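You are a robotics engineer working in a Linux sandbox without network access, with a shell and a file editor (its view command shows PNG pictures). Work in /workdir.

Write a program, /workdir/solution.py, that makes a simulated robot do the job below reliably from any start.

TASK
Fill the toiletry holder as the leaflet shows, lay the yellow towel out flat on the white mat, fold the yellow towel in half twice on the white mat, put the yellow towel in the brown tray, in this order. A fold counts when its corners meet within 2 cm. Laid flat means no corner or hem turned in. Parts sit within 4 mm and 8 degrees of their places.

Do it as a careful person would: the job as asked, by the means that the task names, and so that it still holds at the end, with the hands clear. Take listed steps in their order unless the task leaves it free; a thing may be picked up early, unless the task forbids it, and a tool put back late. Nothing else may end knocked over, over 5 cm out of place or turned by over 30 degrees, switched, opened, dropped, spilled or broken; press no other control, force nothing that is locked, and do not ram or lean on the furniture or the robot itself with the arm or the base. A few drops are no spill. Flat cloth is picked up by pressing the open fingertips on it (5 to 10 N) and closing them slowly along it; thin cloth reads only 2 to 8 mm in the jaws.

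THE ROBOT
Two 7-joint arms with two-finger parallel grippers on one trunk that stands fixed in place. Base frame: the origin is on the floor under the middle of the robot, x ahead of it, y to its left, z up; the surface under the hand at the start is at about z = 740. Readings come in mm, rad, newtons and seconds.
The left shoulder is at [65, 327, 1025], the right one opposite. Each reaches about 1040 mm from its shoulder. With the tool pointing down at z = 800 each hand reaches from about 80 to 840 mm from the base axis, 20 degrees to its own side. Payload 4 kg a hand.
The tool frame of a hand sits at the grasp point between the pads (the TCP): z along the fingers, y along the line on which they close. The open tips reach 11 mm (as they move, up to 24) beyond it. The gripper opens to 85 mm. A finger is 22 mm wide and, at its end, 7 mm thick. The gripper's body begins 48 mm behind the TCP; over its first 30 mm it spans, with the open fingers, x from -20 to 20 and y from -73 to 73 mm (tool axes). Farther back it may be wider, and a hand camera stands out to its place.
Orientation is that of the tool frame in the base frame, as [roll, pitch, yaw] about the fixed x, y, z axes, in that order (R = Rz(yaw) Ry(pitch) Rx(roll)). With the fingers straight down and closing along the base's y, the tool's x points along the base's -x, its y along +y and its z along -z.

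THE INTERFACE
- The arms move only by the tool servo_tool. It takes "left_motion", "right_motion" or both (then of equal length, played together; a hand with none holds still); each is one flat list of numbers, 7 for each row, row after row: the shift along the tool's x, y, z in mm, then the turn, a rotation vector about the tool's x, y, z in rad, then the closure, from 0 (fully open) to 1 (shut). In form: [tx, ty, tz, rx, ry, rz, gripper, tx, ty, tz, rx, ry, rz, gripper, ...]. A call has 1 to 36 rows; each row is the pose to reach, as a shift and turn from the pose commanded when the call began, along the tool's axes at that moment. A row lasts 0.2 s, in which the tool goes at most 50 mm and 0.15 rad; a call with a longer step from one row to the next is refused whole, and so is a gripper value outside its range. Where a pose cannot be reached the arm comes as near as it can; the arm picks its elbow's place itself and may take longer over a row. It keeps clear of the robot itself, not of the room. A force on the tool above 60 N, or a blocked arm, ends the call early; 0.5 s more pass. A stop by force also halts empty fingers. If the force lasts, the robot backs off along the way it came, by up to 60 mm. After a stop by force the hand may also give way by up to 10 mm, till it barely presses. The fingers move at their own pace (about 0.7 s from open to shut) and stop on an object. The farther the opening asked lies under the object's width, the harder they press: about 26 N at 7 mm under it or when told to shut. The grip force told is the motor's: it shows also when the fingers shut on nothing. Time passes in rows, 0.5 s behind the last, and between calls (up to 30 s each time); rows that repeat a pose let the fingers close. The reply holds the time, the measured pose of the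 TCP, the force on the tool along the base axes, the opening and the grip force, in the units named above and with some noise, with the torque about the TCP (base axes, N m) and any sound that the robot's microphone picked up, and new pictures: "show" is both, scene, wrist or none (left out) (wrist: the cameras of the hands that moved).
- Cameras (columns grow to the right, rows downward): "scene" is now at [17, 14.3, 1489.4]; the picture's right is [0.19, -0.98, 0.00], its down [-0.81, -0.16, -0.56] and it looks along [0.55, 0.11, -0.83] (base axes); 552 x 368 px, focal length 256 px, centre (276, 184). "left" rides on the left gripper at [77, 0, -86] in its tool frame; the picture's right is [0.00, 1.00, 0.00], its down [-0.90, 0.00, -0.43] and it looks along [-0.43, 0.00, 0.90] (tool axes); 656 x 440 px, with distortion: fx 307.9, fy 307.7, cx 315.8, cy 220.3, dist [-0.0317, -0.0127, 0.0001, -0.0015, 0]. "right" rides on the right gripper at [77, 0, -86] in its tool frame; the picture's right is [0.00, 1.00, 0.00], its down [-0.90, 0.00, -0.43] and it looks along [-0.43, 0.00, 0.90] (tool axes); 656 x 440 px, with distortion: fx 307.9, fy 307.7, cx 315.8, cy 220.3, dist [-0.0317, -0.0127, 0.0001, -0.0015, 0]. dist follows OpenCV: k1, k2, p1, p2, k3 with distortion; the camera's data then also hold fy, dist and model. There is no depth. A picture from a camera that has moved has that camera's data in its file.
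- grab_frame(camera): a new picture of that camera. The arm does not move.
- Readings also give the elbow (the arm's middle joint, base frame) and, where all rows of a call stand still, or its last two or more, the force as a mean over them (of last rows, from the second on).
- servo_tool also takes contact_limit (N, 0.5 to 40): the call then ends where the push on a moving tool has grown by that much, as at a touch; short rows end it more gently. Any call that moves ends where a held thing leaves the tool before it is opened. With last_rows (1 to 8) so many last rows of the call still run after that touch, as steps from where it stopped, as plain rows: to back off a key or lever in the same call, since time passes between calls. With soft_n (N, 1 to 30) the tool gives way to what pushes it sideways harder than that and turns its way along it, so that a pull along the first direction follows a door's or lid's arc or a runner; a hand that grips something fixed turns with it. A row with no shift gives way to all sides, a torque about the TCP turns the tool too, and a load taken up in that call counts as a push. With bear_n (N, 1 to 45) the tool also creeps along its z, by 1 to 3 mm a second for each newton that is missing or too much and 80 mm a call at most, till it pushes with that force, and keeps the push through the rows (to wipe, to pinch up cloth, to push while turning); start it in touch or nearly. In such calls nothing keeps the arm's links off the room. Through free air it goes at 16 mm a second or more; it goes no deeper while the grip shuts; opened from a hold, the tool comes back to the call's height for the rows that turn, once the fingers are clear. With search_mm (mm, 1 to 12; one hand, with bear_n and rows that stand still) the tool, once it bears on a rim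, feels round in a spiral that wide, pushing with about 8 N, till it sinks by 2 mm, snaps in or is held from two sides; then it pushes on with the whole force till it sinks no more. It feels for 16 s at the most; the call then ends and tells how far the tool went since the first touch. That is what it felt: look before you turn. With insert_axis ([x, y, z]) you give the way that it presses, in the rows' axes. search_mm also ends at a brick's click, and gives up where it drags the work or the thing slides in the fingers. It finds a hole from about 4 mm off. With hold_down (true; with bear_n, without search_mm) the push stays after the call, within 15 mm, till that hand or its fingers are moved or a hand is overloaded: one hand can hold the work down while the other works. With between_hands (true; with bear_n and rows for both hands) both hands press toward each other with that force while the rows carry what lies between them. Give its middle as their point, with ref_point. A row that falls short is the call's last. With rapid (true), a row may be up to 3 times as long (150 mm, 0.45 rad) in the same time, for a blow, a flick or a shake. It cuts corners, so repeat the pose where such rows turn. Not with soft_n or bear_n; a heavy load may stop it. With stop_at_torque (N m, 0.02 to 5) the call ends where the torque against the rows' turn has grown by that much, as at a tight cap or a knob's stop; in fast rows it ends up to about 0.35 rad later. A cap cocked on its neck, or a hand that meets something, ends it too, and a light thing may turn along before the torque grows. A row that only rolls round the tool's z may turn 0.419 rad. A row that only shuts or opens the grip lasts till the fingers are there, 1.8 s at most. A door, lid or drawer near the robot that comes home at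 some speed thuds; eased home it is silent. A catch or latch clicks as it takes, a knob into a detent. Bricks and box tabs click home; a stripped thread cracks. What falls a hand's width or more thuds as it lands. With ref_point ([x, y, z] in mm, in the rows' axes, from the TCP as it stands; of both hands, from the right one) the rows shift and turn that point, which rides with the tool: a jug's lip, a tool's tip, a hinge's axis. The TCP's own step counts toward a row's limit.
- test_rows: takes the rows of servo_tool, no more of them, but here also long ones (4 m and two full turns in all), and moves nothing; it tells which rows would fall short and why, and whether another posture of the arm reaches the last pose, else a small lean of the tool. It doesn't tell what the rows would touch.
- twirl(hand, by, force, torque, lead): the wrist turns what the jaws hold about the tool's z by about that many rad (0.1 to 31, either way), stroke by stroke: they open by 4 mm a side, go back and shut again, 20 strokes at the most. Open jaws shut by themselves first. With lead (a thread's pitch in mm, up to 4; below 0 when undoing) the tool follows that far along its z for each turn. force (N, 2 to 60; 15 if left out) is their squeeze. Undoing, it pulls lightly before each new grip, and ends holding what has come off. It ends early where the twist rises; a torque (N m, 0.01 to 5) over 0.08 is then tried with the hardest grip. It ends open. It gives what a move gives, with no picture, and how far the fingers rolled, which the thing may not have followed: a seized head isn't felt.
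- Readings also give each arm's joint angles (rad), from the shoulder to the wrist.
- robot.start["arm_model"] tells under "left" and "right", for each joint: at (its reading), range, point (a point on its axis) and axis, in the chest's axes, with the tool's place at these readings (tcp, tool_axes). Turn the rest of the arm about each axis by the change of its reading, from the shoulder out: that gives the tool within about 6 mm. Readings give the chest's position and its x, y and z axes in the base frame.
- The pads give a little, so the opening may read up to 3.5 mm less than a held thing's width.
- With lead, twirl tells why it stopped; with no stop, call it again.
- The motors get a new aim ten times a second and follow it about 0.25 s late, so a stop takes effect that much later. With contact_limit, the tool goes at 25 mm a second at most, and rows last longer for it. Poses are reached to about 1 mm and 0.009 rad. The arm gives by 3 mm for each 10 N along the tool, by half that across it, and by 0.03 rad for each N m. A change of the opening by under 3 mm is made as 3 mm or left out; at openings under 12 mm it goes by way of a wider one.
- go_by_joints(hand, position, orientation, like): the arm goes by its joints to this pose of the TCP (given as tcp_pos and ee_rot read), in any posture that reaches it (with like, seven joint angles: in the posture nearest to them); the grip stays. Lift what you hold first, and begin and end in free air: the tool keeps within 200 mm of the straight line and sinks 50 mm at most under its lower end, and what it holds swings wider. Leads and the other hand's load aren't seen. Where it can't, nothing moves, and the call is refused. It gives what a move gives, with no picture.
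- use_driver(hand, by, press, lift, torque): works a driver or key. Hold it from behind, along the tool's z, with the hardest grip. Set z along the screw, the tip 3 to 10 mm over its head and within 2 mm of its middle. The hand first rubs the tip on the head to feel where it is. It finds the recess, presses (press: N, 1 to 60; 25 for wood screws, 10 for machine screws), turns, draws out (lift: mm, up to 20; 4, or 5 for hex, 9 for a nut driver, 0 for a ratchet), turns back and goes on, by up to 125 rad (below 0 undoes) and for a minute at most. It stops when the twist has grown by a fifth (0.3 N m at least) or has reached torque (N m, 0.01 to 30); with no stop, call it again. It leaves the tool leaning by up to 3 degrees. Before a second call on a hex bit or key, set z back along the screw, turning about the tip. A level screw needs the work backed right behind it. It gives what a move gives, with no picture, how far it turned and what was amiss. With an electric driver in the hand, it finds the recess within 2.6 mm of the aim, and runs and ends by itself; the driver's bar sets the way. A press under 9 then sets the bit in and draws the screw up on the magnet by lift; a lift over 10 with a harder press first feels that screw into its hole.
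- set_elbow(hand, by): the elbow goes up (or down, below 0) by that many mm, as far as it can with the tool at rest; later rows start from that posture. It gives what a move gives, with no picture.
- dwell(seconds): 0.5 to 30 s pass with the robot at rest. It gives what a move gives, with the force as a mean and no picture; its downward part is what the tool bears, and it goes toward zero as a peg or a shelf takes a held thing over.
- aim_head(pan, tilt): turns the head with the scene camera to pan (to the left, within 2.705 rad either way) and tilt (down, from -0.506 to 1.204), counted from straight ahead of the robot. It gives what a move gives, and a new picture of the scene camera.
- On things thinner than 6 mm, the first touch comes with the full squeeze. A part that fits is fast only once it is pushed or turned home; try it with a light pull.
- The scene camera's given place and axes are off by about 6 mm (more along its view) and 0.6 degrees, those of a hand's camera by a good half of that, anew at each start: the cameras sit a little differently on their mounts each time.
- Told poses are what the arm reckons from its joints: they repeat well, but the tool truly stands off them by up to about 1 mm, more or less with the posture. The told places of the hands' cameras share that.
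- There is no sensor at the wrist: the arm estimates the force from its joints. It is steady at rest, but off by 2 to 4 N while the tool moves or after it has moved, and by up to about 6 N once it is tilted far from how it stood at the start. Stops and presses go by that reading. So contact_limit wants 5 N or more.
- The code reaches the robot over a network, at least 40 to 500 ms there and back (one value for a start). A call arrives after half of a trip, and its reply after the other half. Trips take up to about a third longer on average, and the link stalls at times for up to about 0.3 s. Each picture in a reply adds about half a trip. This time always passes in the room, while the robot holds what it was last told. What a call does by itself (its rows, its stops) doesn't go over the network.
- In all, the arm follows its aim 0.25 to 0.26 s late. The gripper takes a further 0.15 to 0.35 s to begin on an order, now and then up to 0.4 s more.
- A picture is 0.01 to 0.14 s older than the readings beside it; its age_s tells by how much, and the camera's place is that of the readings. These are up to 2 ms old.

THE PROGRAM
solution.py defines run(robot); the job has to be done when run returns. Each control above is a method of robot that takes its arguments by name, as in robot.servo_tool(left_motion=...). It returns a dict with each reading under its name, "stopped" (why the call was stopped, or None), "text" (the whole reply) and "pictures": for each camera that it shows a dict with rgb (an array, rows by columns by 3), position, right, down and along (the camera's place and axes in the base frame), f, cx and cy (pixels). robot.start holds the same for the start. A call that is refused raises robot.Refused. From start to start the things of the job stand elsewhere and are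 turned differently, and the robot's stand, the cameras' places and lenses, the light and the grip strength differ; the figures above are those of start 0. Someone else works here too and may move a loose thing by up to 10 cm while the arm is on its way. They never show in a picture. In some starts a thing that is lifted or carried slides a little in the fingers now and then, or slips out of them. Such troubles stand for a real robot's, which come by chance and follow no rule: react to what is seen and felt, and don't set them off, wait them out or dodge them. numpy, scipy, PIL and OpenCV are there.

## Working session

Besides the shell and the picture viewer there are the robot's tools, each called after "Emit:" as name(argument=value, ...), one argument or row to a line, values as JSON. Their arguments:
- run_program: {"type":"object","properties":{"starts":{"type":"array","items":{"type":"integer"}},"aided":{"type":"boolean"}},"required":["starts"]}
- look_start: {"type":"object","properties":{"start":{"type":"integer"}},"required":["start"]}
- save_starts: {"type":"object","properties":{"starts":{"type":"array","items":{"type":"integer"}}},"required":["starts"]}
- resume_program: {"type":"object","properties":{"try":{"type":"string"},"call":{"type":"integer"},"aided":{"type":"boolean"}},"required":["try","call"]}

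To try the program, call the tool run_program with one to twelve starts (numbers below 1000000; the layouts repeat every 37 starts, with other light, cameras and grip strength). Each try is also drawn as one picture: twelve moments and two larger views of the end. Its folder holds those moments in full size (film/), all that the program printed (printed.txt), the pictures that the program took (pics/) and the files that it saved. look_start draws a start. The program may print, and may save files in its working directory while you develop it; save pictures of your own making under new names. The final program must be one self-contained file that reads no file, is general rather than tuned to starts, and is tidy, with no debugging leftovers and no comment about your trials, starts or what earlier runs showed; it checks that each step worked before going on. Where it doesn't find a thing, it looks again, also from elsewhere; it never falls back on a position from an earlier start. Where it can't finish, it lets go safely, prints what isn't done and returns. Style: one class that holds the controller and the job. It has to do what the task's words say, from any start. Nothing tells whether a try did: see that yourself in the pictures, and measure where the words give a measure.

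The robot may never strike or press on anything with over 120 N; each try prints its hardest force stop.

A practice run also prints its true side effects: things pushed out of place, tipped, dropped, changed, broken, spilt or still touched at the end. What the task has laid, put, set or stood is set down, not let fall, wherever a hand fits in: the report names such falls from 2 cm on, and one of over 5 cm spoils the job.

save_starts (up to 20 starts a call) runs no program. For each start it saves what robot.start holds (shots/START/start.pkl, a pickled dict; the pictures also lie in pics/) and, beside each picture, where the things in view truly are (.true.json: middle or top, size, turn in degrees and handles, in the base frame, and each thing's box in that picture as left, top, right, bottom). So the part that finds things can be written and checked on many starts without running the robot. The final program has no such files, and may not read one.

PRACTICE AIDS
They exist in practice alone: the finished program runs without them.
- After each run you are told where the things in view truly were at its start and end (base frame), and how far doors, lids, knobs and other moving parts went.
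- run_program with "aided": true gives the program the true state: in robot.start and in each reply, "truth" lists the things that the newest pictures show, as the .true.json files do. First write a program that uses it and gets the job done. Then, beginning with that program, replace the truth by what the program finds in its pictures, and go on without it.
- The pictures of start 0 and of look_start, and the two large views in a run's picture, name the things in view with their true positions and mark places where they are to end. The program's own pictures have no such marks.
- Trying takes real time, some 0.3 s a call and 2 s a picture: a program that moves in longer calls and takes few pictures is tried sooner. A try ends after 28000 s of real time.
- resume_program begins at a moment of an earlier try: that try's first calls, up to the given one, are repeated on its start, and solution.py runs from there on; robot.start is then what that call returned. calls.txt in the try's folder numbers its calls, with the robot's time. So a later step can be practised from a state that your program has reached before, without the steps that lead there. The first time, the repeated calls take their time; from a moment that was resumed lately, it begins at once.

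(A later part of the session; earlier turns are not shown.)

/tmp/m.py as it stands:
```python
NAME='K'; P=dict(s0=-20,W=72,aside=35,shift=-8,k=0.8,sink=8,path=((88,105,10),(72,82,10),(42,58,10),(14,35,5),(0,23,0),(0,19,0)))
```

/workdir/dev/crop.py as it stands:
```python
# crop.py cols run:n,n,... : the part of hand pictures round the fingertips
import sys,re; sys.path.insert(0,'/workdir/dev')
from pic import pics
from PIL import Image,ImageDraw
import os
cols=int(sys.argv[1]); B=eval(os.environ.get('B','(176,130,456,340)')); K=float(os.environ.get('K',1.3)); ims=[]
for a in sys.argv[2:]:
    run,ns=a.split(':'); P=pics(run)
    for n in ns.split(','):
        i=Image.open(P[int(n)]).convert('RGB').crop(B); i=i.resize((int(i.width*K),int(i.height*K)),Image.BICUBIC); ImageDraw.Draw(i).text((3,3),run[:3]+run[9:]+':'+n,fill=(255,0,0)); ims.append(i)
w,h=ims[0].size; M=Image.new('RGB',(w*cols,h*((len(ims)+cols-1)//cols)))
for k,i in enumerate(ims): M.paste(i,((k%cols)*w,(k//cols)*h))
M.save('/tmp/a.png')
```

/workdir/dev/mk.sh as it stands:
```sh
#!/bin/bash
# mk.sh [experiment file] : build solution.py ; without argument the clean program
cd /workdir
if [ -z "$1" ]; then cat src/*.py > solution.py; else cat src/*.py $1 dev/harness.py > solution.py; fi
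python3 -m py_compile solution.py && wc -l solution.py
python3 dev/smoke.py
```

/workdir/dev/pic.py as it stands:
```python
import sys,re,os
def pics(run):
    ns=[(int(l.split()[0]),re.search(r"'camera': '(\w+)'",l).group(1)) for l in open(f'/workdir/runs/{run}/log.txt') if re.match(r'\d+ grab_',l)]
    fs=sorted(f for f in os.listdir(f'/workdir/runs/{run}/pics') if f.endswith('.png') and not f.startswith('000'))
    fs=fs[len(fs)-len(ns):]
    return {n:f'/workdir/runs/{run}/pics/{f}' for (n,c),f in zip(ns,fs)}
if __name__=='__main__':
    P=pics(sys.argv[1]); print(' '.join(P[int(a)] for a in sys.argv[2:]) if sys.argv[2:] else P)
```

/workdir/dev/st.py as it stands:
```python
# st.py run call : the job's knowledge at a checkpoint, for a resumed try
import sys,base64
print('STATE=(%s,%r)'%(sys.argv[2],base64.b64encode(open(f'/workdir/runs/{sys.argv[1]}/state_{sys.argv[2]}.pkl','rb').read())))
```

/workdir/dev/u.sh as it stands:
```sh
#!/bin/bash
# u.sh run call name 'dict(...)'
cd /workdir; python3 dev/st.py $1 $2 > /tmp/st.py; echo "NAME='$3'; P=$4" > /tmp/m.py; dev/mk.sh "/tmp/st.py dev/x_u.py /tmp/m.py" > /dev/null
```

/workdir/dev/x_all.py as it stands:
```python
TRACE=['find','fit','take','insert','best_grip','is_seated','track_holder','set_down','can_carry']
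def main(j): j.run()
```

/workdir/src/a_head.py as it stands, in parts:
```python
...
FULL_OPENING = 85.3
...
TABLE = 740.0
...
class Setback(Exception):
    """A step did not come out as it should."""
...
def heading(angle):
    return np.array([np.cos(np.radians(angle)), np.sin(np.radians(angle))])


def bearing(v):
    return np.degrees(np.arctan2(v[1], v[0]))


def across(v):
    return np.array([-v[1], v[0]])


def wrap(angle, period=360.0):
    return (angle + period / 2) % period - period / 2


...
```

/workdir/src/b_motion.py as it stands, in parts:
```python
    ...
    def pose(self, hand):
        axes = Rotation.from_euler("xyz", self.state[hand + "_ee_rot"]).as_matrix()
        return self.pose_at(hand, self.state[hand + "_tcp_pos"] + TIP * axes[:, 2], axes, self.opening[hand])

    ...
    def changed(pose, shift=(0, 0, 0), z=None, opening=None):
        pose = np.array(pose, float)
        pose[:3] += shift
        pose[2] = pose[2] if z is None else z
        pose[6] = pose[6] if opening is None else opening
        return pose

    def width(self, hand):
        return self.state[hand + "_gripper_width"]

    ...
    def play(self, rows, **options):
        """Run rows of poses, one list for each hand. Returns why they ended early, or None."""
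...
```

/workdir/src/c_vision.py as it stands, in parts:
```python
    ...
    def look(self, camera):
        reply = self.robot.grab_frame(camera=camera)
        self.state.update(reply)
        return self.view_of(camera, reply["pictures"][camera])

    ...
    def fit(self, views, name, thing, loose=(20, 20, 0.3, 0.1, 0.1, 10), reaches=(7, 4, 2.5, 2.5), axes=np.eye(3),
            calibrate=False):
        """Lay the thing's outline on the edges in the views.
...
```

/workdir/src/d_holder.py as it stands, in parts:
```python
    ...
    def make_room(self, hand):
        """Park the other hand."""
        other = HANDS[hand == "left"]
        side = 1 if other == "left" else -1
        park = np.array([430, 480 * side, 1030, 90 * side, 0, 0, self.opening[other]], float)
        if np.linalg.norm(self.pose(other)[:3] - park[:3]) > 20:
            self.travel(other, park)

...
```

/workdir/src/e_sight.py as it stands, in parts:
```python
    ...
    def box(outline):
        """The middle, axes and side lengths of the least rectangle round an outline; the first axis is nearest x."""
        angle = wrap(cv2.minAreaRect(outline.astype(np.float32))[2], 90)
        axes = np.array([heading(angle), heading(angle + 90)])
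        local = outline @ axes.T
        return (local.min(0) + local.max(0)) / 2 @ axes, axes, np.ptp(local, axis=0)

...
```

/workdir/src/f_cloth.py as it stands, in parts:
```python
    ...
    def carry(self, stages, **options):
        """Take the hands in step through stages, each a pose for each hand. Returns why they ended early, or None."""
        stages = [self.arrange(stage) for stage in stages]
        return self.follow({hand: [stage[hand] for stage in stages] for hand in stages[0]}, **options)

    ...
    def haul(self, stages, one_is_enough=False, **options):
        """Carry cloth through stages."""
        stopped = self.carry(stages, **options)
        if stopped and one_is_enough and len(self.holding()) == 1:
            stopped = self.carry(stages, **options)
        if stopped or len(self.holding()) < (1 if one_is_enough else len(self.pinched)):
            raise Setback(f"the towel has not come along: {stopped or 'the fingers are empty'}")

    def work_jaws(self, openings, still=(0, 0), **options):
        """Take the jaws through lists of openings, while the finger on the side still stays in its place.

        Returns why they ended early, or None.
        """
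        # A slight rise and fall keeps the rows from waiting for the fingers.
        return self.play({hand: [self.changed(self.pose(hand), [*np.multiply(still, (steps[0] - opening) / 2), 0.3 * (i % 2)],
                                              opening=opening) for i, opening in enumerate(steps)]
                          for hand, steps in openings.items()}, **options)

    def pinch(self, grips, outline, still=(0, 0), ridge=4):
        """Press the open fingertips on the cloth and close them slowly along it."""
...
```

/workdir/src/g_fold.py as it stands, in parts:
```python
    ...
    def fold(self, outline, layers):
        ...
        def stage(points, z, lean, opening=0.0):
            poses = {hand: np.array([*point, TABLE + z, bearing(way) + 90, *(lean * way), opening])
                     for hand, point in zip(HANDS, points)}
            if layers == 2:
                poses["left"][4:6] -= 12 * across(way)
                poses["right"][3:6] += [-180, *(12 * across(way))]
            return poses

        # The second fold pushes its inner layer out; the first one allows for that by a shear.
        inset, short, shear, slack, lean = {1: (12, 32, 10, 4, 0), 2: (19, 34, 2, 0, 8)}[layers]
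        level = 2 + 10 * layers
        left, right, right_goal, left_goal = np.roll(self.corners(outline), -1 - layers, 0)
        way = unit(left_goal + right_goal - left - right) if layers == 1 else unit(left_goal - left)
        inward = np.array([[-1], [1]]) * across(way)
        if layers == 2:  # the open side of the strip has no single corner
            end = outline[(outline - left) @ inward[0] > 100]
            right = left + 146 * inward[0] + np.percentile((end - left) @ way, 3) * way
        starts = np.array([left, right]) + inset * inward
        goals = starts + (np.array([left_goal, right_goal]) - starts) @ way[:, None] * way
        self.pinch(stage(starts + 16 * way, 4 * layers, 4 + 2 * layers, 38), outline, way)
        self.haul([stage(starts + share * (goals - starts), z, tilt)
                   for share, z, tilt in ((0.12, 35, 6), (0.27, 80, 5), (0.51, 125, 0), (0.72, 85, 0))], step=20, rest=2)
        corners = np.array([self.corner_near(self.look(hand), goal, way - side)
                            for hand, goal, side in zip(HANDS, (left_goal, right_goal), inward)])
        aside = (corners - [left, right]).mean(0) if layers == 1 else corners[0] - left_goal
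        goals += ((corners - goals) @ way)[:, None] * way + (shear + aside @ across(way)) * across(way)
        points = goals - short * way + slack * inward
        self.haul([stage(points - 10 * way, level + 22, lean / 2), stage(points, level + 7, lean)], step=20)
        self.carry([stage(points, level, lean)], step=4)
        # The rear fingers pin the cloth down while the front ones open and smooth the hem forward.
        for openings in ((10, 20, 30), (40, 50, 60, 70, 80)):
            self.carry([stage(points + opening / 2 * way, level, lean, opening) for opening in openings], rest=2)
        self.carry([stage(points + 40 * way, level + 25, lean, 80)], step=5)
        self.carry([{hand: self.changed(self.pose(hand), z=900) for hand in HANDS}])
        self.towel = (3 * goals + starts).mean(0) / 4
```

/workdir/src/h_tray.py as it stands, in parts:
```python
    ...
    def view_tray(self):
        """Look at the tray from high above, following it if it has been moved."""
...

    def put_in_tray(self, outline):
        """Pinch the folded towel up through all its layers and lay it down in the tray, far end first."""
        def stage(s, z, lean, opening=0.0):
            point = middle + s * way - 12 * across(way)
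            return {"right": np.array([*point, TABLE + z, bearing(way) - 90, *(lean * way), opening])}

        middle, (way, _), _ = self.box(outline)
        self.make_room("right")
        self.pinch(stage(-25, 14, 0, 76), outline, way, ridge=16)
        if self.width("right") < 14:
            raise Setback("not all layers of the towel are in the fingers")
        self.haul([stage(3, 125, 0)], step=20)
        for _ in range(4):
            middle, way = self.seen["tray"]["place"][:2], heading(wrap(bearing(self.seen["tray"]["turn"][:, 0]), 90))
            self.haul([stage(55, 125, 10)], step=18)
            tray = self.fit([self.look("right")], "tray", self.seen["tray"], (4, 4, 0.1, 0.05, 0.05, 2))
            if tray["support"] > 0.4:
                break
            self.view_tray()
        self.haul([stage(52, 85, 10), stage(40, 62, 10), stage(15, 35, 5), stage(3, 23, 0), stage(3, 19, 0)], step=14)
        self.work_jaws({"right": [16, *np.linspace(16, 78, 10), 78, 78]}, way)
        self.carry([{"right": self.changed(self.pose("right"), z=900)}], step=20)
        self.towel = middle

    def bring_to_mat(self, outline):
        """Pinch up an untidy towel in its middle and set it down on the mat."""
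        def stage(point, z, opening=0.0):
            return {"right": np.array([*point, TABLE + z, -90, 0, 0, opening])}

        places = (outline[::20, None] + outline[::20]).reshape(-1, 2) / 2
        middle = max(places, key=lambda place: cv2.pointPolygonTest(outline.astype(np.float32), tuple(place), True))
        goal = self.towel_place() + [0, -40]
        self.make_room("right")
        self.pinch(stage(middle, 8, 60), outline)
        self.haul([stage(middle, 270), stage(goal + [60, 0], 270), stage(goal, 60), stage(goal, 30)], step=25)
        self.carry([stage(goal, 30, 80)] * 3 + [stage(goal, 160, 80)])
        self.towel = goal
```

```bash
cd /workdir; dev/u.sh 063_start2 98 K 'dict(s0=-20,W=72,aside=35,shift=-8,k=0.8,sink=8,path=((88,105,10),(72,82,10),(42,58,10),(14,35,5),(0,23,0),(0,19,0)))'
```

```text
(no output)
```

Emit:
resume_program(
  try="063_start2",
  call=98,
  aided=true,
)

```text
start 2: the program ran to its end; ended at 295 s after 17 calls; force stops 0; side effects: none; picture: runs/074_start2/film.png
truly, at the start (base frame, mm): toiletry holder middle [404.0, 402.0, 754.0], turned -101.0 degrees; orange hair wash bottle middle [669.0, 343.0, 783.0], turned 16.0 degrees; green hair balm bottle middle [597.0, 391.0, 783.0], turned 157.0 degrees; blue shower gel bottle middle [451.0, 589.0, 783.0], turned 10.0 degrees; purple hand cream bottle middle [576.0, 561.0, 783.0], turned -25.0 degrees; red bath foam bottle middle [680.0, 470.0, 783.0], turned -89.0 degrees; pink soap bar middle [505.0, 535.0, 762.0], turned 165.0 degrees; yellow towel middle [424.0, -325.0, 752.0], its own corners [[338.0, -226.0, 743.0], [426.0, -498.0, 745.0], [502.0, -411.0, 743.0], [425.0, -158.0, 761.0]], 46% lying open; white mat top [530.0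, 100.0, 742.0], turned -90.0 degrees; brown tray top [691.0, -243.0, 745.0], turned -59.0 degrees; toiletry leaflet middle [881.0, 290.0, 873.0], turned -104.0 degrees
truly, at the end (base frame, mm): toiletry holder middle [404.0, 402.0, 754.0], turned -101.0 degrees; orange hair wash bottle middle [669.0, 343.0, 783.0], turned 16.0 degrees; green hair balm bottle middle [597.0, 391.0, 783.0], turned 157.0 degrees; blue shower gel bottle middle [451.0, 589.0, 783.0], turned 10.0 degrees; purple hand cream bottle middle [576.0, 561.0, 783.0], turned -25.0 degrees; red bath foam bottle middle [680.0, 470.0, 783.0], turned -89.0 degrees; pink soap bar middle [505.0, 535.0, 762.0], turned 165.0 degrees; yellow towel middle [705.0, -240.0, 759.0], its own corners [[796.0, -275.0, 760.0], [778.0, -280.0, 774.0], [798.0, -270.0, 748.0], [789.0, -275.0, 755.0]], 27% lying open; white mat top [530.0, 100.0, 742.0], turned -90.0 degrees; brown tray top [691.0, -243.0, 745.0], turned -59.0 degrees; brown tray middle [691.0, -243.0, 752.0], turned -59.0 degrees
```

```bash
cd /workdir; grep -h -E 'REL|TRC|Error|Setback' runs/07[34]*/log.txt | grep -v before| cut -c1-200;  B="(200,40,480,260)" K=1.5 python3 dev/crop.py 2 073_start2:115 074_start2:115
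```

```text
  TRC pinch w19 z15 [0. 1.] F9 [[31, -51, 5], [32, -49, 12], [41, -52, 18], [35, -47, 29]]
  TRC hang w15 z126 [36. 21.] F-1 [[35, -52, 102], [33, -48, 123], [33, -55, 132], [23, -46, 153]]
  TRC land w13 z29 [1. 0.] F10 [[43, -47, 11], [36, -44, 25], [39, -50, 35], [33, -43, 50]]
  TRC open w71 z16 [0. 1.] F4 [[64, -47, 10], [60, -47, 23], [62, -53, 31], [55, -47, 45]]
  REL after J box [137. 156.] area 0.230 [[-1, 0], [5, -5], [0, -4]] [8, 18, 21, 40] max 8 mid [ 25. -10.]
  TRC pinch w19 z15 [0. 0.] F10 [[66, -35, 5], [66, -34, 13], [70, -40, 18], [48, -34, 38]]
  TRC hang w17 z124 [9. 5.] F-0 [[1, -45, 45], [19, -38, 59], [27, -53, 67], [46, -40, 95]]
  TRC land w17 z22 [ 0. -0.] F4 [[73, -41, 8], [62, -41, 15], [67, -47, 20], [47, -40, 37]]
  TRC open w75 z13 [-0. -0.] F1 [[103, -41, 8], [93, -41, 15], [99, -46, 20], [79, -39, 36]]
  REL after K box [164. 158.] area 0.266 [[-10, -1], [-4, -4], [-22, -1]] [8, 15, 20, 34] max 22 mid [17. -6.]
```

View /tmp/a.png

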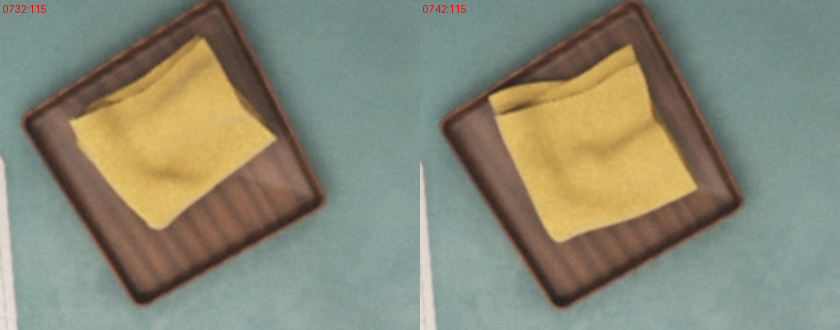

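```bash
cd /workdir; python3 dev/fl.py 2 063_start{11,14,2,3,4,5,8,9} | cut -c1-200; cat dev/ftr.py | head -30; for s in 11 5 2 9 8; do grep -E 'grab_|OUT' runs/063_start$s/log.txt | cut -c1-34 | awk '/OUT/{printf "OUT "} /grab/{printf "%s%s ",$1,substr($4,2,1)}' | tail -c 90; echo; done
```

```text
06311      | pinch 13 drag  1 w30 short 17 L 20 slide -5 =>  8 lat hand  6 corner 10 | pinch -3 drag  0 w30 short 20 L 23 slide -5 =>  8 lat hand -1 corner -4
06314      | pinch 13 drag  0 w30 short 22 L 21 slide  0 => -1 lat hand  6 corner  7 | pinch -2 drag  0 w30 short 25 L 29 slide  0 =>  4 lat hand  0 corner -7
0632       | pinch 13 drag  0 w30 short 21 L  8 slide -4 => -9 lat hand  1 corner  0 | pinch -4 drag  0 w30 short 21 L 25 slide -3 =>  7 lat hand -4 corner -7
0633       | pinch 13 drag  1 w30 short 15 L 20 slide  1 =>  4 lat hand  3 corner  0 | pinch  3 drag  0 w30 short 19 L 28 slide  1 =>  8 lat hand  9 corner  8
0634       | pinch 16 drag  0 w 6 short 31 L 34 slide  8 => -5 lat hand  3 corner -1 | pinch  5 drag  0 w 6 short 27 L 46 slide  8 => 11 lat hand  3 corner  2
0635       | pinch 12 drag  2 w29 short 19 L 22 slide  1 =>  2 lat hand  0 corner  4 | pinch -7 drag  2 w29 short 23 L 27 slide  1 =>  3 lat hand  0 corner  5
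0638       | pinch 10 drag  3 w30 short 29 L  5 slide  0 =>-24 lat hand -9 corner  1 | pinch  1 drag  5 w30 short 29 L 29 slide  0 =>  0 lat hand -8 corner  4
0639       | pinch 13 drag  2 w29 short 16 L 11 slide  3 => -8 lat hand -1 corner -3 | pinch  0 drag  2 w29 short 20 L 30 slide  2 =>  8 lat hand  4 corner  5
# ftr.py run fold : true corners through a fold, relative to the goal corners
import re,sys,numpy as np
for run in sys.argv[2:]:
    k=int(sys.argv[1]); L=open(f'/workdir/runs/{run}/log.txt').read().split('\n'); T=None; on=False; print(run)
    for l in L:
        if 'TOWEL' in l:
            T=np.array(eval(l[l.index('['):l.rindex(']')+1]))
            if on and last: 
                print('  %-4s'%last[0],'hands',' '.join(str((p-o).round().astype(int).tolist()) for p,o in zip(last[1],O)),last[2],'| top',' '.join(str((T[i]-o).astype(int).tolist()) for i,o in zip(top,OT)),'| bot',' '.join(str((T[i]-o).astype(int).tolist()) for i,o in zip(bot,OT))); last=None
        m=re.match(r'(\d+) servo.*? l n\d+ p(\[.*?\]).*? w([\d.]+).*? r n\d+ p(\[.*?\]).*? w([\d.]+)',l)
        if m and on:
            last=(m[1],[np.array(eval(m[2]))-[0,0,24],np.array(eval(m[4]))-[0,0,24]],'w%.0f/%.0f'%(float(m[3]),float(m[5])))
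        if 'OUT' in l:
            if on: break
            if 'folds %d'%(k-1) in l:
                on=True; last=None
                if k==1:
                    o=np.argsort(T[:,1]); top=sorted(o[2:],key=lambda i:-T[i,0]); bot=sorted(o[:2],key=lambda i:-T[i,0]); O=OT=[T[i]*[1,1,0]+[0,0,740] for i in bot]
                else:
                    o=np.argsort(T[:,0]); top=sorted(o[:2],key=lambda i:T[i,2]); bot=sorted(o[2:],key=lambda i:T[i,2]); OT=O=[T[bot[0]]*[1,1,0]+[0,0,740]]*2
                print('   start top',[(T[i]-o).tolist() for i,o in zip(top,OT)])
2l OUT 46l 47r 60l OUT 62l 63r 69l 70r 79l OUT 81l 82r 88l 89r 98l OUT 101r 108r 113r OUT 
r 22r OUT 25l 26r 41l OUT 43l 44r 51l 52r 61l OUT 63l 64r 70l 71r 80l OUT 83r 90r 95r OUT 
l OUT 46l 47r 60l OUT 62l 63r 70l 71r 80l OUT 82l 83r 91l 92r 101l OUT 104r 111r 116r OUT 
 26r OUT 29l 30r 46l OUT 48l 49r 56l 57r 66l OUT 68l 69r 75l 76r 85l OUT 88r 95r 100r OUT 
40l OUT 43l 44r 57l OUT 59l 60r 66l 67r 76l OUT 78l 79r 85l 86r 95l OUT 98r 105r 110r OUT 
```

```bash
cd /workdir; B="(196,170,456,380)" K=1.15 python3 dev/crop.py 5 063_start11:82 063_start5:64 063_start2:83 063_start9:69 063_start8:79 063_start11:89 063_start5:71 063_start2:92 063_start9:76 063_start8:86; python3 dev/ftr.py 2 063_start11 063_start5 063_start2 063_start9 063_start8 | cut -c1-150 | awk 'NF<3 || /start/ || NR>0' | grep -v -E '^  [0-9]+ +hands \[-?[0-9]+, -?[0-9]+, (7|16|3)[0-9]\]' | sed 's/, /,/g'
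```

```text
063_start11
   start top [[-289,7,5],[-273,4,20]]
  84   hands [-272,130,7] [-276,12,7] w38/38 | top [-289,7,4] [-273,0,10] | bot [0,0,5] [2,8,22]
  85   hands [-255,128,6] [-258,15,6] w6/7 | top [-257,11,6] [-254,1,18] | bot [-1,2,5] [2,11,22]
  87   hands [-67,133,80] [-74,14,79] w6/6 | top [-76,10,79] [-73,0,91] | bot [-1,2,5] [2,11,22]
  90   hands [-25,132,29] [-38,14,29] w6/6 | top [-37,10,28] [-36,0,41] | bot [-2,-1,5] [-1,5,19]
  91   hands [-23,132,22] [-36,14,21] w6/6 | top [-34,9,21] [-33,-1,33] | bot [-5,4,5] [-3,8,13]
  92   hands [-10,135,20] [-23,14,22] w30/30 | top [-32,16,26] [-12,4,42] | bot [-6,2,5] [-3,7,16]
  93   hands [16,132,20] [3,15,21] w80/80 | top [-3,11,31] [0,0,17] | bot [-11,1,5] [-8,4,11]
  94   hands [16,133,47] [4,15,47] w80/80 | top [-3,11,31] [0,0,17] | bot [-11,1,5] [-8,4,11]
063_start5
   start top [[-291,-6,5],[-272,-6,22]]
  66   hands [-275,122,8] [-279,4,7] w38/38 | top [-292,-6,5] [-272,-8,11] | bot [0,0,5] [3,0,14]
  67   hands [-258,119,7] [-262,6,6] w11/7 | top [-260,-4,5] [-257,-5,19] | bot [-2,0,5] [1,0,14]
  69   hands [-75,127,80] [-77,10,80] w11/7 | top [-79,0,79] [-75,-1,91] | bot [-2,0,5] [1,0,14]
  72   hands [-31,132,29] [-31,14,28] w11/7 | top [-30,5,27] [-27,4,40] | bot [-2,0,5] [1,-1,12]
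  73   hands [-31,132,22] [-30,15,23] w11/7 | top [-29,5,22] [-26,4,35] | bot [-2,0,4] [1,0,11]
  74   hands [-17,135,19] [-15,11,19] w29/29 | top [-24,6,23] [-2,2,35] | bot [4,1,5] [8,0,12]
  75   hands [8,133,22] [9,15,21] w80/80 | top [7,3,31] [12,2,18] | bot [5,-1,5] [9,-3,11]
063_start2
   start top [[-288,7,5],[-271,2,22]]
  85   hands [-271,130,8] [-275,11,8] w37/38 | top [-288,7,6] [-270,-2,11] | bot [0,0,5] [1,5,23]
  86   hands [-255,128,7] [-257,14,7] w7/6 | top [-256,12,5] [-253,0,17] | bot [0,1,5] [1,7,22]
  87   hands [-255,128,7] [-256,14,7] w7/6 | top [-255,12,5] [-253,0,17] | bot [0,1,5] [1,7,22]
  90   hands [-71,129,80] [-78,12,80] w7/5 | top [-79,10,78] [-77,-3,90] | bot [0,1,5] [1,6,22]
  93   hands [-22,128,28] [-35,11,29] w7/5 | top [-34,9,27] [-33,-3,39] | bot [1,-1,6] [1,0,14]
  94   hands [-21,128,23] [-36,10,22] w7/5 | top [-34,8,21] [-33,-4,33] | bot [-3,-2,5] [-2,0,13]
  95   hands [-7,131,19] [-21,7,20] w30/30 | top [-32,7,16] [-17,-7,23] | bot [0,1,5] [0,2,12]
  96   hands [19,128,21] [5,10,21] w80/80 | top [-15,-2,31] [4,-9,14] | bot [-4,-3,5] [-3,-2,11]
  97   hands [18,128,46] [4,10,46] w80/80 | top [-13,-3,31] [4,-9,14] | bot [-4,-3,5] [-3,-2,11]
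063_start9
   start top [[-289,-8,5],[-276,-4,21]]
  71   hands [-272,122,8] [-276,4,7] w38/38 | top [-289,-8,5] [-276,-7,13] | bot [0,0,5] [4,-1,14]
  72   hands [-256,121,7] [-259,7,7] w9/6 | top [-257,-4,7] [-258,-1,23] | bot [-2,-1,5] [2,-2,14]
  73   hands [-255,121,7] [-258,7,7] w8/4 | top [-255,-4,7] [-257,-1,23] | bot [-2,-1,5] [2,-2,14]
  74   hands [-71,124,81] [-76,7,79] w8/4 | top [-77,-4,78] [-76,-2,95] | bot [-2,-1,5] [2,-2,14]
  77   hands [-30,130,29] [-31,12,29] w8/4 | top [-28,1,29] [-30,3,45] | bot [-2,-1,5] [2,-3,11]
  78   hands [-29,130,21] [-30,12,22] w8/4 | top [-27,2,21] [-29,4,38] | bot [-1,-1,5] [2,-2,14]
  79   hands [-15,131,20] [-15,12,20] w30/30 | top [-21,3,17] [-3,4,39] | bot [1,1,5] [5,-1,12]
  80   hands [11,131,22] [9,13,22] w80/80 | top [-5,-1,24] [15,5,16] | bot [4,2,5] [7,0,11]
  81   hands [11,130,46] [10,13,46] w80/80 | top [-4,-1,23] [15,5,16] | bot [4,2,5] [7,0,11]
063_start8
   start top [[-284,-11,5],[-275,-9,20]]
  81   hands [-290,115,8] [-274,-3,8] w38/37 | top [-284,-11,5] [-275,-11,11] | bot [0,0,5] [2,3,24]
  82   hands [-271,113,7] [-257,1,7] w6/6 | top [-256,-5,7] [-255,-8,19] | bot [-3,8,5] [-3,13,23]
  83   hands [-271,113,7] [-256,1,7] w6/4 | top [-254,-5,8] [-255,-7,19] | bot [-3,8,5] [-3,13,23]
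  87   hands [-52,132,29] [-38,14,29] w6/3 | top [-36,8,29] [-37,6,41] | bot [-1,7,5] [0,8,16]
  88   hands [-52,132,22] [-37,14,22] w6/3 | top [-35,8,22] [-36,6,34] | bot [0,8,5] [0,9,14]
  89   hands [-38,133,20] [-22,13,20] w30/30 | top [-32,14,23] [-11,15,38] | bot [7,14,5] [7,15,15]
  90   hands [-11,132,21] [2,15,22] w80/80 | top [-18,13,27] [7,17,19] | bot [7,12,5] [7,13,14]
  91   hands [-13,133,46] [2,16,47] w80/80 | top [-17,13,27] [7,17,19] | bot [7,12,5] [7,13,14]
```

View /tmp/a.png

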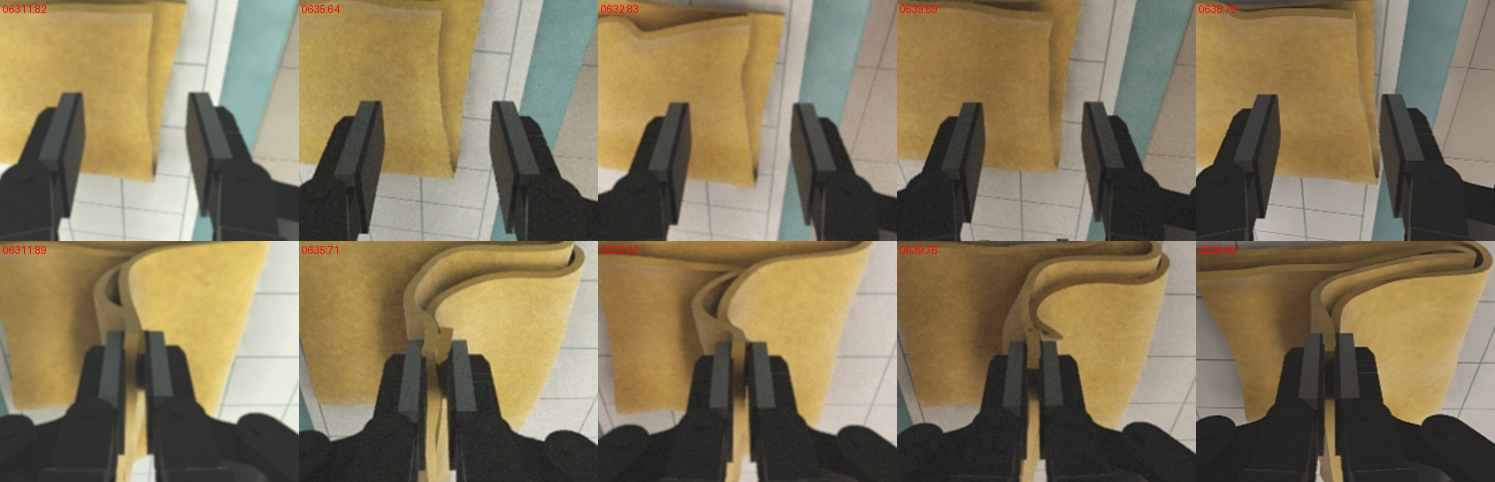

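```bash
cd /workdir; python3 dev/fl.py 1 063_start{11,14,2,3,4,5,8,9} | cut -c1-200; python3 dev/ftr.py 1 063_start4 063_start8 063_start2 | sed 's/, /,/g' | awk '/start/ || /w3[0-9]\/3[0-9]/ || /,(2[0-9]|3[0-9]|4[0-9])\] w/ || /,8[0-9]\] w/'
```

```text
06311      | pinch 10 drag  5 w29 short 19 L 12 slide  0 => -7 lat hand  4 corner  2 | pinch 14 drag  1 w30 short 12 L 18 slide  3 =>  3 lat hand 19 corner 16
06314      | pinch 13 drag  4 w30 short 29 L 23 slide  0 => -6 lat hand -2 corner  3 | pinch 14 drag  0 w29 short 15 L 20 slide  2 =>  3 lat hand 18 corner 15
0632       | pinch 12 drag  0 w 4 short 32 L 30 slide  2 => -4 lat hand  3 corner  1 | pinch 14 drag  7 w 4 short 26 L 37 slide  6 =>  5 lat hand 16 corner 17
0633       | pinch 14 drag  4 w30 short 19 L 21 slide  1 =>  1 lat hand  1 corner  4 | pinch 14 drag  0 w29 short 20 L 17 slide  1 => -4 lat hand 15 corner 10
0634       | pinch 12 drag -1 w30 short 18 L 16 slide  1 => -3 lat hand  1 corner -4 | pinch 14 drag  6 w30 short 16 L 18 slide  1 =>  1 lat hand 14 corner 11
0635       | pinch 14 drag  3 w 4 short 34 L 34 slide  0 =>  0 lat hand  0 corner  3 | pinch 13 drag  0 w 4 short 30 L 32 slide  2 =>  0 lat hand 16 corner 19
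0638       | pinch 13 drag  0 w30 short 20 L 17 slide  0 => -3 lat hand -2 corner  2 | pinch 14 drag  6 w30 short 20 L 28 slide 10 => -2 lat hand 12 corner  9
0639       | pinch 15 drag  3 w29 short 19 L 20 slide  0 =>  1 lat hand  3 corner  4 | pinch 12 drag  0 w30 short 19 L 19 slide  4 => -4 lat hand 14 corner 13
063_start4
   start top [[3,276,5],[1,292,5]]
  66   hands [-6,264,6] [13,278,5] w37/38 | top [3,277,5] [1,292,6] | bot [0,0,5] [0,0,5]
  69   hands [-10,76,78] [12,80,80] w4/4 | top [-5,76,79] [-4,81,84] | bot [1,-1,5] [-4,5,6]
  74   hands [-6,15,11] [23,19,12] w30/30 | top [-1,2,26] [8,31,21] | bot [1,-3,5] [-4,3,5]
063_start8
   start top [[1,278,5],[-5,291,5]]
  62   hands [-10,265,4] [7,277,5] w37/38 | top [2,278,5] [-5,291,5] | bot [0,0,5] [0,0,5]
  70   hands [-11,18,16] [19,22,12] w30/30 | top [3,4,29] [4,10,25] | bot [3,-2,5] [-5,2,5]
063_start2
   start top [[-1,279,5],[1,291,5]]
  65   hands [-13,267,4] [12,277,5] w38/37 | top [0,279,6] [1,291,4] | bot [0,0,5] [0,0,5]
  74   hands [-11,16,12] [22,22,12] w30/30 | top [0,3,25] [12,11,28] | bot [-1,-4,5] [-4,6,5]
```

```bash
cd /workdir; cat dev/sub.py; python3 - <<'E'
def sub(f,a,b):
    s=open(f).read(); assert s.count(a)==1,(a,s.count(a)); open(f,'w').write(s.replace(a,b))
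sub('src/g_fold.py','''        # The second fold pushes its inner layer out; the first one allows for that by a shear.
        inset, short, shear, slack, lean = {1: (12, 32, 10, 4, 0), 2: (19, 34, 2, 0, 8)}[layers]''','''        # The second fold pushes its inner layer out; the first one allows for half of that by a shear.
        inset, shear, lean = {1: (12, 13, 0), 2: (19, 2, 8)}[layers]''')
sub('src/g_fold.py','points = goals - short * way + slack * inward','points = goals - 32 * way')
sub('src/f_cloth.py','''    def work_jaws(self, openings, still=(0, 0), **options):
        """Take the jaws through lists of openings, while the finger on the side still stays in its place.

        Returns why they ended early, or None.
        """
        # A slight rise and fall keeps the rows from waiting for the fingers.
        return self.play({hand: [self.changed(self.pose(hand), [*np.multiply(still, (steps[0] - opening) / 2), 0.3 * (i % 2)],
                                              opening=opening) for i, opening in enumerate(steps)]
                          for hand, steps in openings.items()}, **options)
''','''    def work_jaws(self, openings, still=(0, 0), sink=0, **options):
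        """Take the jaws through lists of openings, while the finger on the side still stays in its place.

        The fingertips rise as they open; sink is how far the hands follow them down by full opening.
        Returns why the rows ended early, or None.
        """
        def row(hand, i):
            opening = openings[hand][i]
            # A slight rise and fall keeps the rows from waiting for the fingers.
            rise = 0.3 * (i % 2) - sink * (opening / FULL_OPENING) ** 2
            return self.changed(self.pose(hand), [*np.multiply(still, (openings[hand][0] - opening) / 2), rise], opening=opening)

        return self.play({hand: [row(hand, i) for i in range(len(openings[hand]))] for hand in openings}, **options)
''')
s=open('src/h_tray.py').read(); a=s.index('    def put_in_tray'); b=s.index('    def bring_to_mat')
s=s[:a]+'''    def put_in_tray(self, outline):
        """Pinch the folded towel up through all its layers near its open end, and lay it in the tray, crease first."""
        def stage(s, z, lean, opening=0.0):
            point = middle + s * way - 18 * across(way)
            return {"right": np.array([*point, TABLE + z, bearing(way) - 90, *(lean * way), opening])}

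        middle, (way, _), (length, _) = self.box(outline)
        self.make_room("right")
        self.pinch(stage(length / 2 - 60, 14, 0, 68), outline, way, ridge=16)
        if self.width("right") < 12:
            raise Setback("not all layers of the towel are in the fingers")
        self.haul([stage(42, 125, 0)], step=20)
        for _ in range(4):
            middle, way = self.seen["tray"]["place"][:2], heading(wrap(bearing(self.seen["tray"]["turn"][:, 0]), 90))
            self.haul([stage(0, 125, 15)], step=18)
            tray = self.fit([self.look("right")], "tray", self.seen["tray"], (4, 4, 0.1, 0.05, 0.05, 2))
            if tray["support"] > 0.4:
                break
            self.view_tray()
        # The lean keeps the loose hems off the floor while the crease end is drawn out.
        self.haul([stage(*place) for place in ((-48, 92, 42), (-46, 70, 42), (-6, 48, 42), (36, 45, 42), (28, 32, 25), (24, 19, 0))],
                  step=14)
        self.work_jaws({"right": [16, *np.linspace(16, 78, 13), 78, 78]}, 0.8 * way, sink=8)
        self.carry([{"right": self.changed(self.pose("right"), z=900)}], step=20)
        self.towel = middle

'''+s[b:]
open('src/h_tray.py','w').write(s)
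E
dev/mk.sh dev/x_all.py
```

```text
def sub(f,a,b):
    f='/workdir/'+f
    s=open(f).read(); assert s.count(a)==1,(f,a,s.count(a)); open(f,'w').write(s.replace(a,b))
1462 solution.py
smoke ok: servo_tool
```

Emit:
run_program(
  starts=[1,6,12,13,15,16,17,19],
  aided=true,
)

```text
start 1: the program ran to its end; ended at 406 s after 206 calls; force stops 0; side effects: none; picture: runs/075_start1/film.png
truly, at the start (base frame, mm): toiletry holder middle [518.0, 423.0, 754.0], turned -90.0 degrees; orange hair wash bottle middle [627.0, 405.0, 783.0], turned 125.0 degrees; green hair balm bottle middle [794.0, 452.0, 783.0], turned -11.0 degrees; blue shower gel bottle middle [730.0, 315.0, 783.0], turned -57.0 degrees; purple hand cream bottle middle [641.0, 342.0, 783.0], turned -34.0 degrees; red bath foam bottle middle [729.0, 477.0, 783.0], turned 102.0 degrees; pink soap bar middle [794.0, 344.0, 762.0], turned -143.0 degrees; yellow towel middle [531.0, -301.0, 752.0], its own corners [[444.0, -203.0, 743.0], [535.0, -474.0, 745.0], [610.0, -386.0, 743.0], [531.0, -134.0, 761.0]], 46% lying open; white mat top [630.0, 100.0, 742.0], turned -90.0 degrees; brown tray top [768.0, -243.0, 745.0], turned -92.0 degrees; brown tray middle [768.0, -243.0, 752.0], turned -92.0 degrees
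truly, at the end (base frame, mm): toiletry holder middle [518.0, 423.0, 754.0], turned -90.0 degrees; orange hair wash bottle middle [546.0, 477.0, 791.0], turned 134.0 degrees; green hair balm bottle middle [547.0, 423.0, 791.0], turned -20.0 degrees; blue shower gel bottle middle [546.0, 370.0, 791.0], turned -67.0 degrees; purple hand cream bottle middle [491.0, 476.0, 791.0], turned -42.0 degrees; red bath foam bottle middle [490.0, 422.0, 791.0], turned 93.0 degrees; pink soap bar middle [491.0, 368.0, 770.0], turned -89.0 degrees; yellow towel middle [769.0, -255.0, 759.0], its own corners [[835.0, -314.0, 765.0], [831.0, -322.0, 748.0], [844.0, -322.0, 752.0], [849.0, -314.0, 754.0]], 26% lying open; white mat top [630.0, 100.0, 742.0], turned -90.0 degrees; brown tray top [768.0, -243.0, 745.0], turned -92.0 degrees

start 6: the program ran to its end; ended at 731 s after 387 calls; force stops 0; side effects: none; picture: runs/075_start6/film.png
truly, at the start (base frame, mm): toiletry holder middle [611.0, 237.0, 756.0], turned 3.0 degrees; orange hair wash bottle middle [699.0, 360.0, 783.0], turned 160.0 degrees; green hair balm bottle middle [746.0, 241.0, 783.0], turned -79.0 degrees; blue shower gel bottle middle [489.0, 368.0, 783.0], turned 160.0 degrees; purple hand cream bottle middle [780.0, 343.0, 783.0], turned 81.0 degrees; red bath foam bottle middle [651.0, 437.0, 783.0], turned -149.0 degrees; pink soap bar middle [581.0, 429.0, 762.0], turned -167.0 degrees; yellow towel middle [532.0, -364.0, 752.0], its own corners [[448.0, -263.0, 743.0], [530.0, -537.0, 745.0], [608.0, -452.0, 743.0], [537.0, -197.0, 761.0]], 46% lying open; white mat top [630.0, 50.0, 742.0], turned -90.0 degrees; brown tray top [826.0, -282.0, 745.0], turned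 -105.0 degrees
truly, at the end (base frame, mm): toiletry holder middle [599.0, 282.0, 755.0], turned 2.0 degrees; orange hair wash bottle middle [545.0, 308.0, 792.0], turned 164.0 degrees; green hair balm bottle middle [599.0, 311.0, 791.0], turned -76.0 degrees; blue shower gel bottle middle [652.0, 313.0, 791.0], turned 163.0 degrees; purple hand cream bottle middle [547.0, 252.0, 793.0], turned 84.0 degrees; red bath foam bottle middle [601.0, 255.0, 793.0], turned -147.0 degrees; pink soap bar middle [654.0, 257.0, 772.0], turned -177.0 degrees; yellow towel middle [814.0, -289.0, 760.0], its own corners [[853.0, -367.0, 765.0], [862.0, -371.0, 748.0], [857.0, -374.0, 754.0], [862.0, -368.0, 758.0]], 25% lying open; white mat top [630.0, 50.0, 742.0], turned -90.0 degrees; brown tray top [826.0, -282.0, 745.0], turned -105.0 degrees

start 12: the program ran to its end; ended at 433 s after 210 calls; force stops 0; side effects: none; picture: runs/075_start12/film.png
truly, at the start (base frame, mm): toiletry holder middle [447.0, 357.0, 756.0], turned -111.0 degrees; orange hair wash bottle middle [579.0, 377.0, 783.0], turned -167.0 degrees; green hair balm bottle middle [730.0, 449.0, 783.0], turned 66.0 degrees; blue shower gel bottle middle [386.0, 587.0, 783.0], turned 97.0 degrees; purple hand cream bottle middle [498.0, 539.0, 783.0], turned 116.0 degrees; red bath foam bottle middle [703.0, 374.0, 783.0], turned 99.0 degrees; pink soap bar middle [675.0, 463.0, 762.0], turned 102.0 degrees; yellow towel middle [437.0, -248.0, 752.0], its own corners [[361.0, -142.0, 743.0], [423.0, -421.0, 745.0], [507.0, -341.0, 743.0], [454.0, -82.0, 761.0]], 45% lying open; white mat top [530.0, 150.0, 742.0], turned -90.0 degrees; brown tray top [686.0, -182.0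, 745.0], turned -100.0 degrees; brown tray middle [686.0, -182.0, 752.0], turned -100.0 degrees
truly, at the end (base frame, mm): toiletry holder middle [451.0, 397.0, 755.0], turned -115.0 degrees; orange hair wash bottle middle [500.0, 434.0, 792.0], turned -163.0 degrees; green hair balm bottle middle [476.0, 386.0, 792.0], turned 71.0 degrees; blue shower gel bottle middle [454.0, 336.0, 793.0], turned 100.0 degrees; purple hand cream bottle middle [448.0, 459.0, 791.0], turned 104.0 degrees; red bath foam bottle middle [427.0, 409.0, 792.0], turned 104.0 degrees; pink soap bar middle [403.0, 360.0, 772.0], turned 65.0 degrees; yellow towel middle [711.0, -193.0, 764.0], its own corners [[754.0, -267.0, 764.0], [754.0, -268.0, 748.0], [759.0, -270.0, 753.0], [763.0, -265.0, 758.0]], 23% lying open; white mat top [530.0, 150.0, 742.0], turned -90.0 degrees; brown tray top [686.0, -182.0, 745.0], turned -100.0 degrees

start 13: the program ran to its end; ended at 470 s after 224 calls; force stops 0; side effects: none; picture: runs/075_start13/film.png
truly, at the start (base frame, mm): toiletry holder middle [513.0, 407.0, 754.0], turned -98.0 degrees; orange hair wash bottle middle [641.0, 356.0, 783.0], turned 107.0 degrees; green hair balm bottle middle [819.0, 445.0, 783.0], turned -117.0 degrees; blue shower gel bottle middle [527.0, 554.0, 783.0], turned 61.0 degrees; purple hand cream bottle middle [691.0, 610.0, 783.0], turned 122.0 degrees; red bath foam bottle middle [675.0, 451.0, 783.0], turned 0.0 degrees; pink soap bar middle [750.0, 410.0, 762.0], turned -107.0 degrees; yellow towel middle [466.0, -288.0, 752.0], its own corners [[386.0, -184.0, 743.0], [458.0, -461.0, 745.0], [539.0, -379.0, 743.0], [477.0, -121.0, 761.0]], 45% lying open; white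 mat top [580.0, 100.0, 742.0], turned -90.0 degrees; brown tray top [737.0, -224.0, 745.0], turned -90.0 degrees; brown tray middle [737.0, -224.0, 752.0], turned -90.0 degrees
truly, at the end (base frame, mm): toiletry holder middle [513.0, 407.0, 754.0], turned -98.0 degrees; orange hair wash bottle middle [548.0, 456.0, 791.0], turned 109.0 degrees; green hair balm bottle middle [540.0, 403.0, 791.0], turned -116.0 degrees; blue shower gel bottle middle [533.0, 349.0, 791.0], turned 63.0 degrees; purple hand cream bottle middle [493.0, 464.0, 791.0], turned 127.0 degrees; red bath foam bottle middle [486.0, 411.0, 791.0], turned 3.0 degrees; pink soap bar middle [477.0, 357.0, 770.0], turned -99.0 degrees; yellow towel middle [747.0, -226.0, 765.0], its own corners [[804.0, -293.0, 757.0], [794.0, -291.0, 776.0], [794.0, -290.0, 748.0], [799.0, -290.0, 753.0]], 21% lying open; white mat top [580.0, 100.0, 742.0], turned -90.0 degrees; brown tray top [737.0, -224.0, 745.0], turned -90.0 degrees

start 15: the program ran to its end; ended at 560 s after 276 calls; force stops 0; side effects: none; picture: runs/075_start15/film.png
truly, at the start (base frame, mm): toiletry holder middle [428.0, 429.0, 754.0], turned -90.0 degrees; orange hair wash bottle middle [636.0, 419.0, 783.0], turned -100.0 degrees; green hair balm bottle middle [627.0, 528.0, 783.0], turned 58.0 degrees; blue shower gel bottle middle [472.0, 594.0, 783.0], turned -173.0 degrees; purple hand cream bottle middle [545.0, 438.0, 783.0], turned 58.0 degrees; red bath foam bottle middle [519.0, 645.0, 783.0], turned 0.0 degrees; pink soap bar middle [753.0, 546.0, 762.0], turned 63.0 degrees; yellow towel middle [434.0, -248.0, 752.0], its own corners [[364.0, -138.0, 743.0], [410.0, -420.0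, 745.0], [498.0, -346.0, 743.0], [460.0, -83.0, 761.0]], 46% lying open; white mat top [530.0, 150.0, 742.0], turned -90.0 degrees; brown tray top [671.0, -190.0, 745.0], turned -94.0 degrees; brown tray middle [671.0, -190.0, 752.0], turned -94.0 degrees
truly, at the end (base frame, mm): toiletry holder middle [428.0, 437.0, 754.0], turned -91.0 degrees; orange hair wash bottle middle [458.0, 490.0, 791.0], turned -92.0 degrees; green hair balm bottle middle [456.0, 436.0, 791.0], turned 47.0 degrees; blue shower gel bottle middle [455.0, 382.0, 791.0], turned 177.0 degrees; purple hand cream bottle middle [401.0, 491.0, 791.0], turned 67.0 degrees; red bath foam bottle middle [400.0, 436.0, 791.0], turned 8.0 degrees; pink soap bar middle [399.0, 383.0, 770.0], turned 89.0 degrees; yellow towel middle [657.0, -195.0, 764.0], its own corners [[710.0, -263.0, 748.0], [704.0, -251.0, 771.0], [683.0, -270.0, 748.0], [695.0, -268.0, 750.0]], 22% lying open; white mat top [530.0, 150.0, 742.0], turned -90.0 degrees; brown tray top [671.0, -190.0, 745.0], turned -94.0 degrees

start 16: the program ran to its end; ended at 501 s after 230 calls; force stops 0; side effects: none; picture: runs/075_start16/film.png
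truly, at the start (base frame, mm): toiletry holder middle [432.0, 344.0, 756.0], turned -166.0 degrees; orange hair wash bottle middle [659.0, 574.0, 783.0], turned -124.0 degrees; green hair balm bottle middle [413.0, 599.0, 783.0], turned -9.0 degrees; blue shower gel bottle middle [384.0, 468.0, 783.0], turned -172.0 degrees; purple hand cream bottle middle [610.0, 407.0, 783.0], turned 112.0 degrees; red bath foam bottle middle [732.0, 464.0, 783.0], turned 97.0 degrees; pink soap bar middle [609.0, 470.0, 762.0], turned -19.0 degrees; yellow towel middle [436.0, -259.0, 752.0], its own corners [[349.0, -161.0, 743.0], [440.0, -432.0, 745.0], [515.0, -344.0, 743.0], [435.0, -92.0, 761.0]], 46% lying open; white mat top [530.0, 150.0, 742.0], turned -90.0 degrees; brown tray top [675.0, -171.0, 745.0], turned -95.0 degrees
truly, at the end (base frame, mm): toiletry holder middle [430.0, 386.0, 755.0], turned -166.0 degrees; orange hair wash bottle middle [490.0, 373.0, 792.0], turned -130.0 degrees; green hair balm bottle middle [437.0, 359.0, 792.0], turned -12.0 degrees; blue shower gel bottle middle [385.0, 346.0, 793.0], turned -177.0 degrees; purple hand cream bottle middle [476.0, 426.0, 792.0], turned 104.0 degrees; red bath foam bottle middle [423.0, 413.0, 792.0], turned 111.0 degrees; pink soap bar middle [371.0, 399.0, 771.0], turned 14.0 degrees; yellow towel middle [654.0, -171.0, 761.0], its own corners [[713.0, -248.0, 748.0], [712.0, -238.0, 765.0], [693.0, -243.0, 750.0], [699.0, -241.0, 752.0]], 25% lying open; white mat top [530.0, 150.0, 742.0], turned -90.0 degrees; brown tray top [674.0, -171.0, 745.0], turned -95.0 degrees

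start 17: the program ran to its end; ended at 1134 s after 479 calls; force stops 0; side effects: none; picture: runs/075_start17/film.png
truly, at the start (base frame, mm): toiletry holder middle [408.0, 340.0, 754.0], turned 101.0 degrees; orange hair wash bottle middle [768.0, 417.0, 783.0], turned 165.0 degrees; green hair balm bottle middle [563.0, 334.0, 783.0], turned -52.0 degrees; blue shower gel bottle middle [710.0, 455.0, 783.0], turned -148.0 degrees; purple hand cream bottle middle [595.0, 426.0, 783.0], turned -89.0 degrees; red bath foam bottle middle [646.0, 314.0, 783.0], turned 71.0 degrees; pink soap bar middle [529.0, 453.0, 762.0], turned -173.0 degrees; yellow towel middle [440.0, -339.0, 752.0], its own corners [[367.0, -231.0, 743.0], [421.0, -511.0, 745.0], [507.0, -435.0, 743.0], [462.0, -173.0, 761.0]], 46% lying open; white mat top [530.0, 50.0, 742.0], turned -90.0 degrees; brown tray top [721.0, -252.0, 745.0], turned -80.0 degrees
truly, at the end (base frame, mm): toiletry holder middle [408.0, 340.0, 754.0], turned 101.0 degrees; orange hair wash bottle middle [390.0, 282.0, 791.0], turned -153.0 degrees; green hair balm bottle middle [380.0, 334.0, 791.0], turned -52.0 degrees; blue shower gel bottle middle [371.0, 388.0, 791.0], turned 153.0 degrees; purple hand cream bottle middle [445.0, 291.0, 791.0], turned -88.0 degrees; red bath foam bottle middle [436.0, 344.0, 791.0], turned 71.0 degrees; pink soap bar middle [524.0, -31.0, 764.0], turned 180.0 degrees; yellow towel middle [440.0, -339.0, 752.0], its own corners [[367.0, -231.0, 743.0], [421.0, -511.0, 745.0], [507.0, -435.0, 743.0], [462.0, -173.0, 761.0]], 46% lying open; white mat top [530.0, 50.0, 742.0], turned -90.0 degrees; brown tray top [721.0, -252.0, 745.0], turned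 -80.0 degrees

start 19: the program ran to its end; ended at 742 s after 452 calls; force stops 0; side effects: none; picture: runs/075_start19/film.png
truly, at the start (base frame, mm): toiletry holder middle [470.0, 385.0, 754.0], turned -92.0 degrees; orange hair wash bottle middle [582.0, 617.0, 783.0], turned 85.0 degrees; green hair balm bottle middle [695.0, 395.0, 783.0], turned -109.0 degrees; blue shower gel bottle middle [627.0, 393.0, 783.0], turned 149.0 degrees; purple hand cream bottle middle [507.0, 528.0, 783.0], turned -168.0 degrees; red bath foam bottle middle [803.0, 467.0, 783.0], turned -33.0 degrees; pink soap bar middle [629.0, 315.0, 762.0], turned 52.0 degrees; yellow towel middle [479.0, -300.0, 752.0], its own corners [[407.0, -191.0, 743.0], [459.0, -472.0, 745.0], [545.0, -396.0, 743.0], [502.0, -135.0, 761.0]], 46% lying open; white mat top [580.0, 100.0, 742.0], turned -90.0 degrees; brown tray top [736.0, -230.0, 745.0], turned -58.0 degrees
truly, at the end (base frame, mm): toiletry holder middle [470.0, 385.0, 754.0], turned -92.0 degrees; orange hair wash bottle middle [499.0, 438.0, 791.0], turned 93.0 degrees; green hair balm bottle middle [498.0, 383.0, 791.0], turned -101.0 degrees; blue shower gel bottle middle [497.0, 329.0, 791.0], turned 158.0 degrees; purple hand cream bottle middle [444.0, 440.0, 791.0], turned -161.0 degrees; red bath foam bottle middle [442.0, 385.0, 791.0], turned -25.0 degrees; pink soap bar middle [441.0, 331.0, 770.0], turned 88.0 degrees; yellow towel middle [767.0, -218.0, 761.0], its own corners [[849.0, -256.0, 764.0], [860.0, -241.0, 748.0], [852.0, -251.0, 753.0], [856.0, -246.0, 758.0]], 25% lying open; white mat top [580.0, 100.0, 742.0], turned -90.0 degrees; brown tray top [736.0, -230.0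, 745.0], turned -58.0 degrees
```

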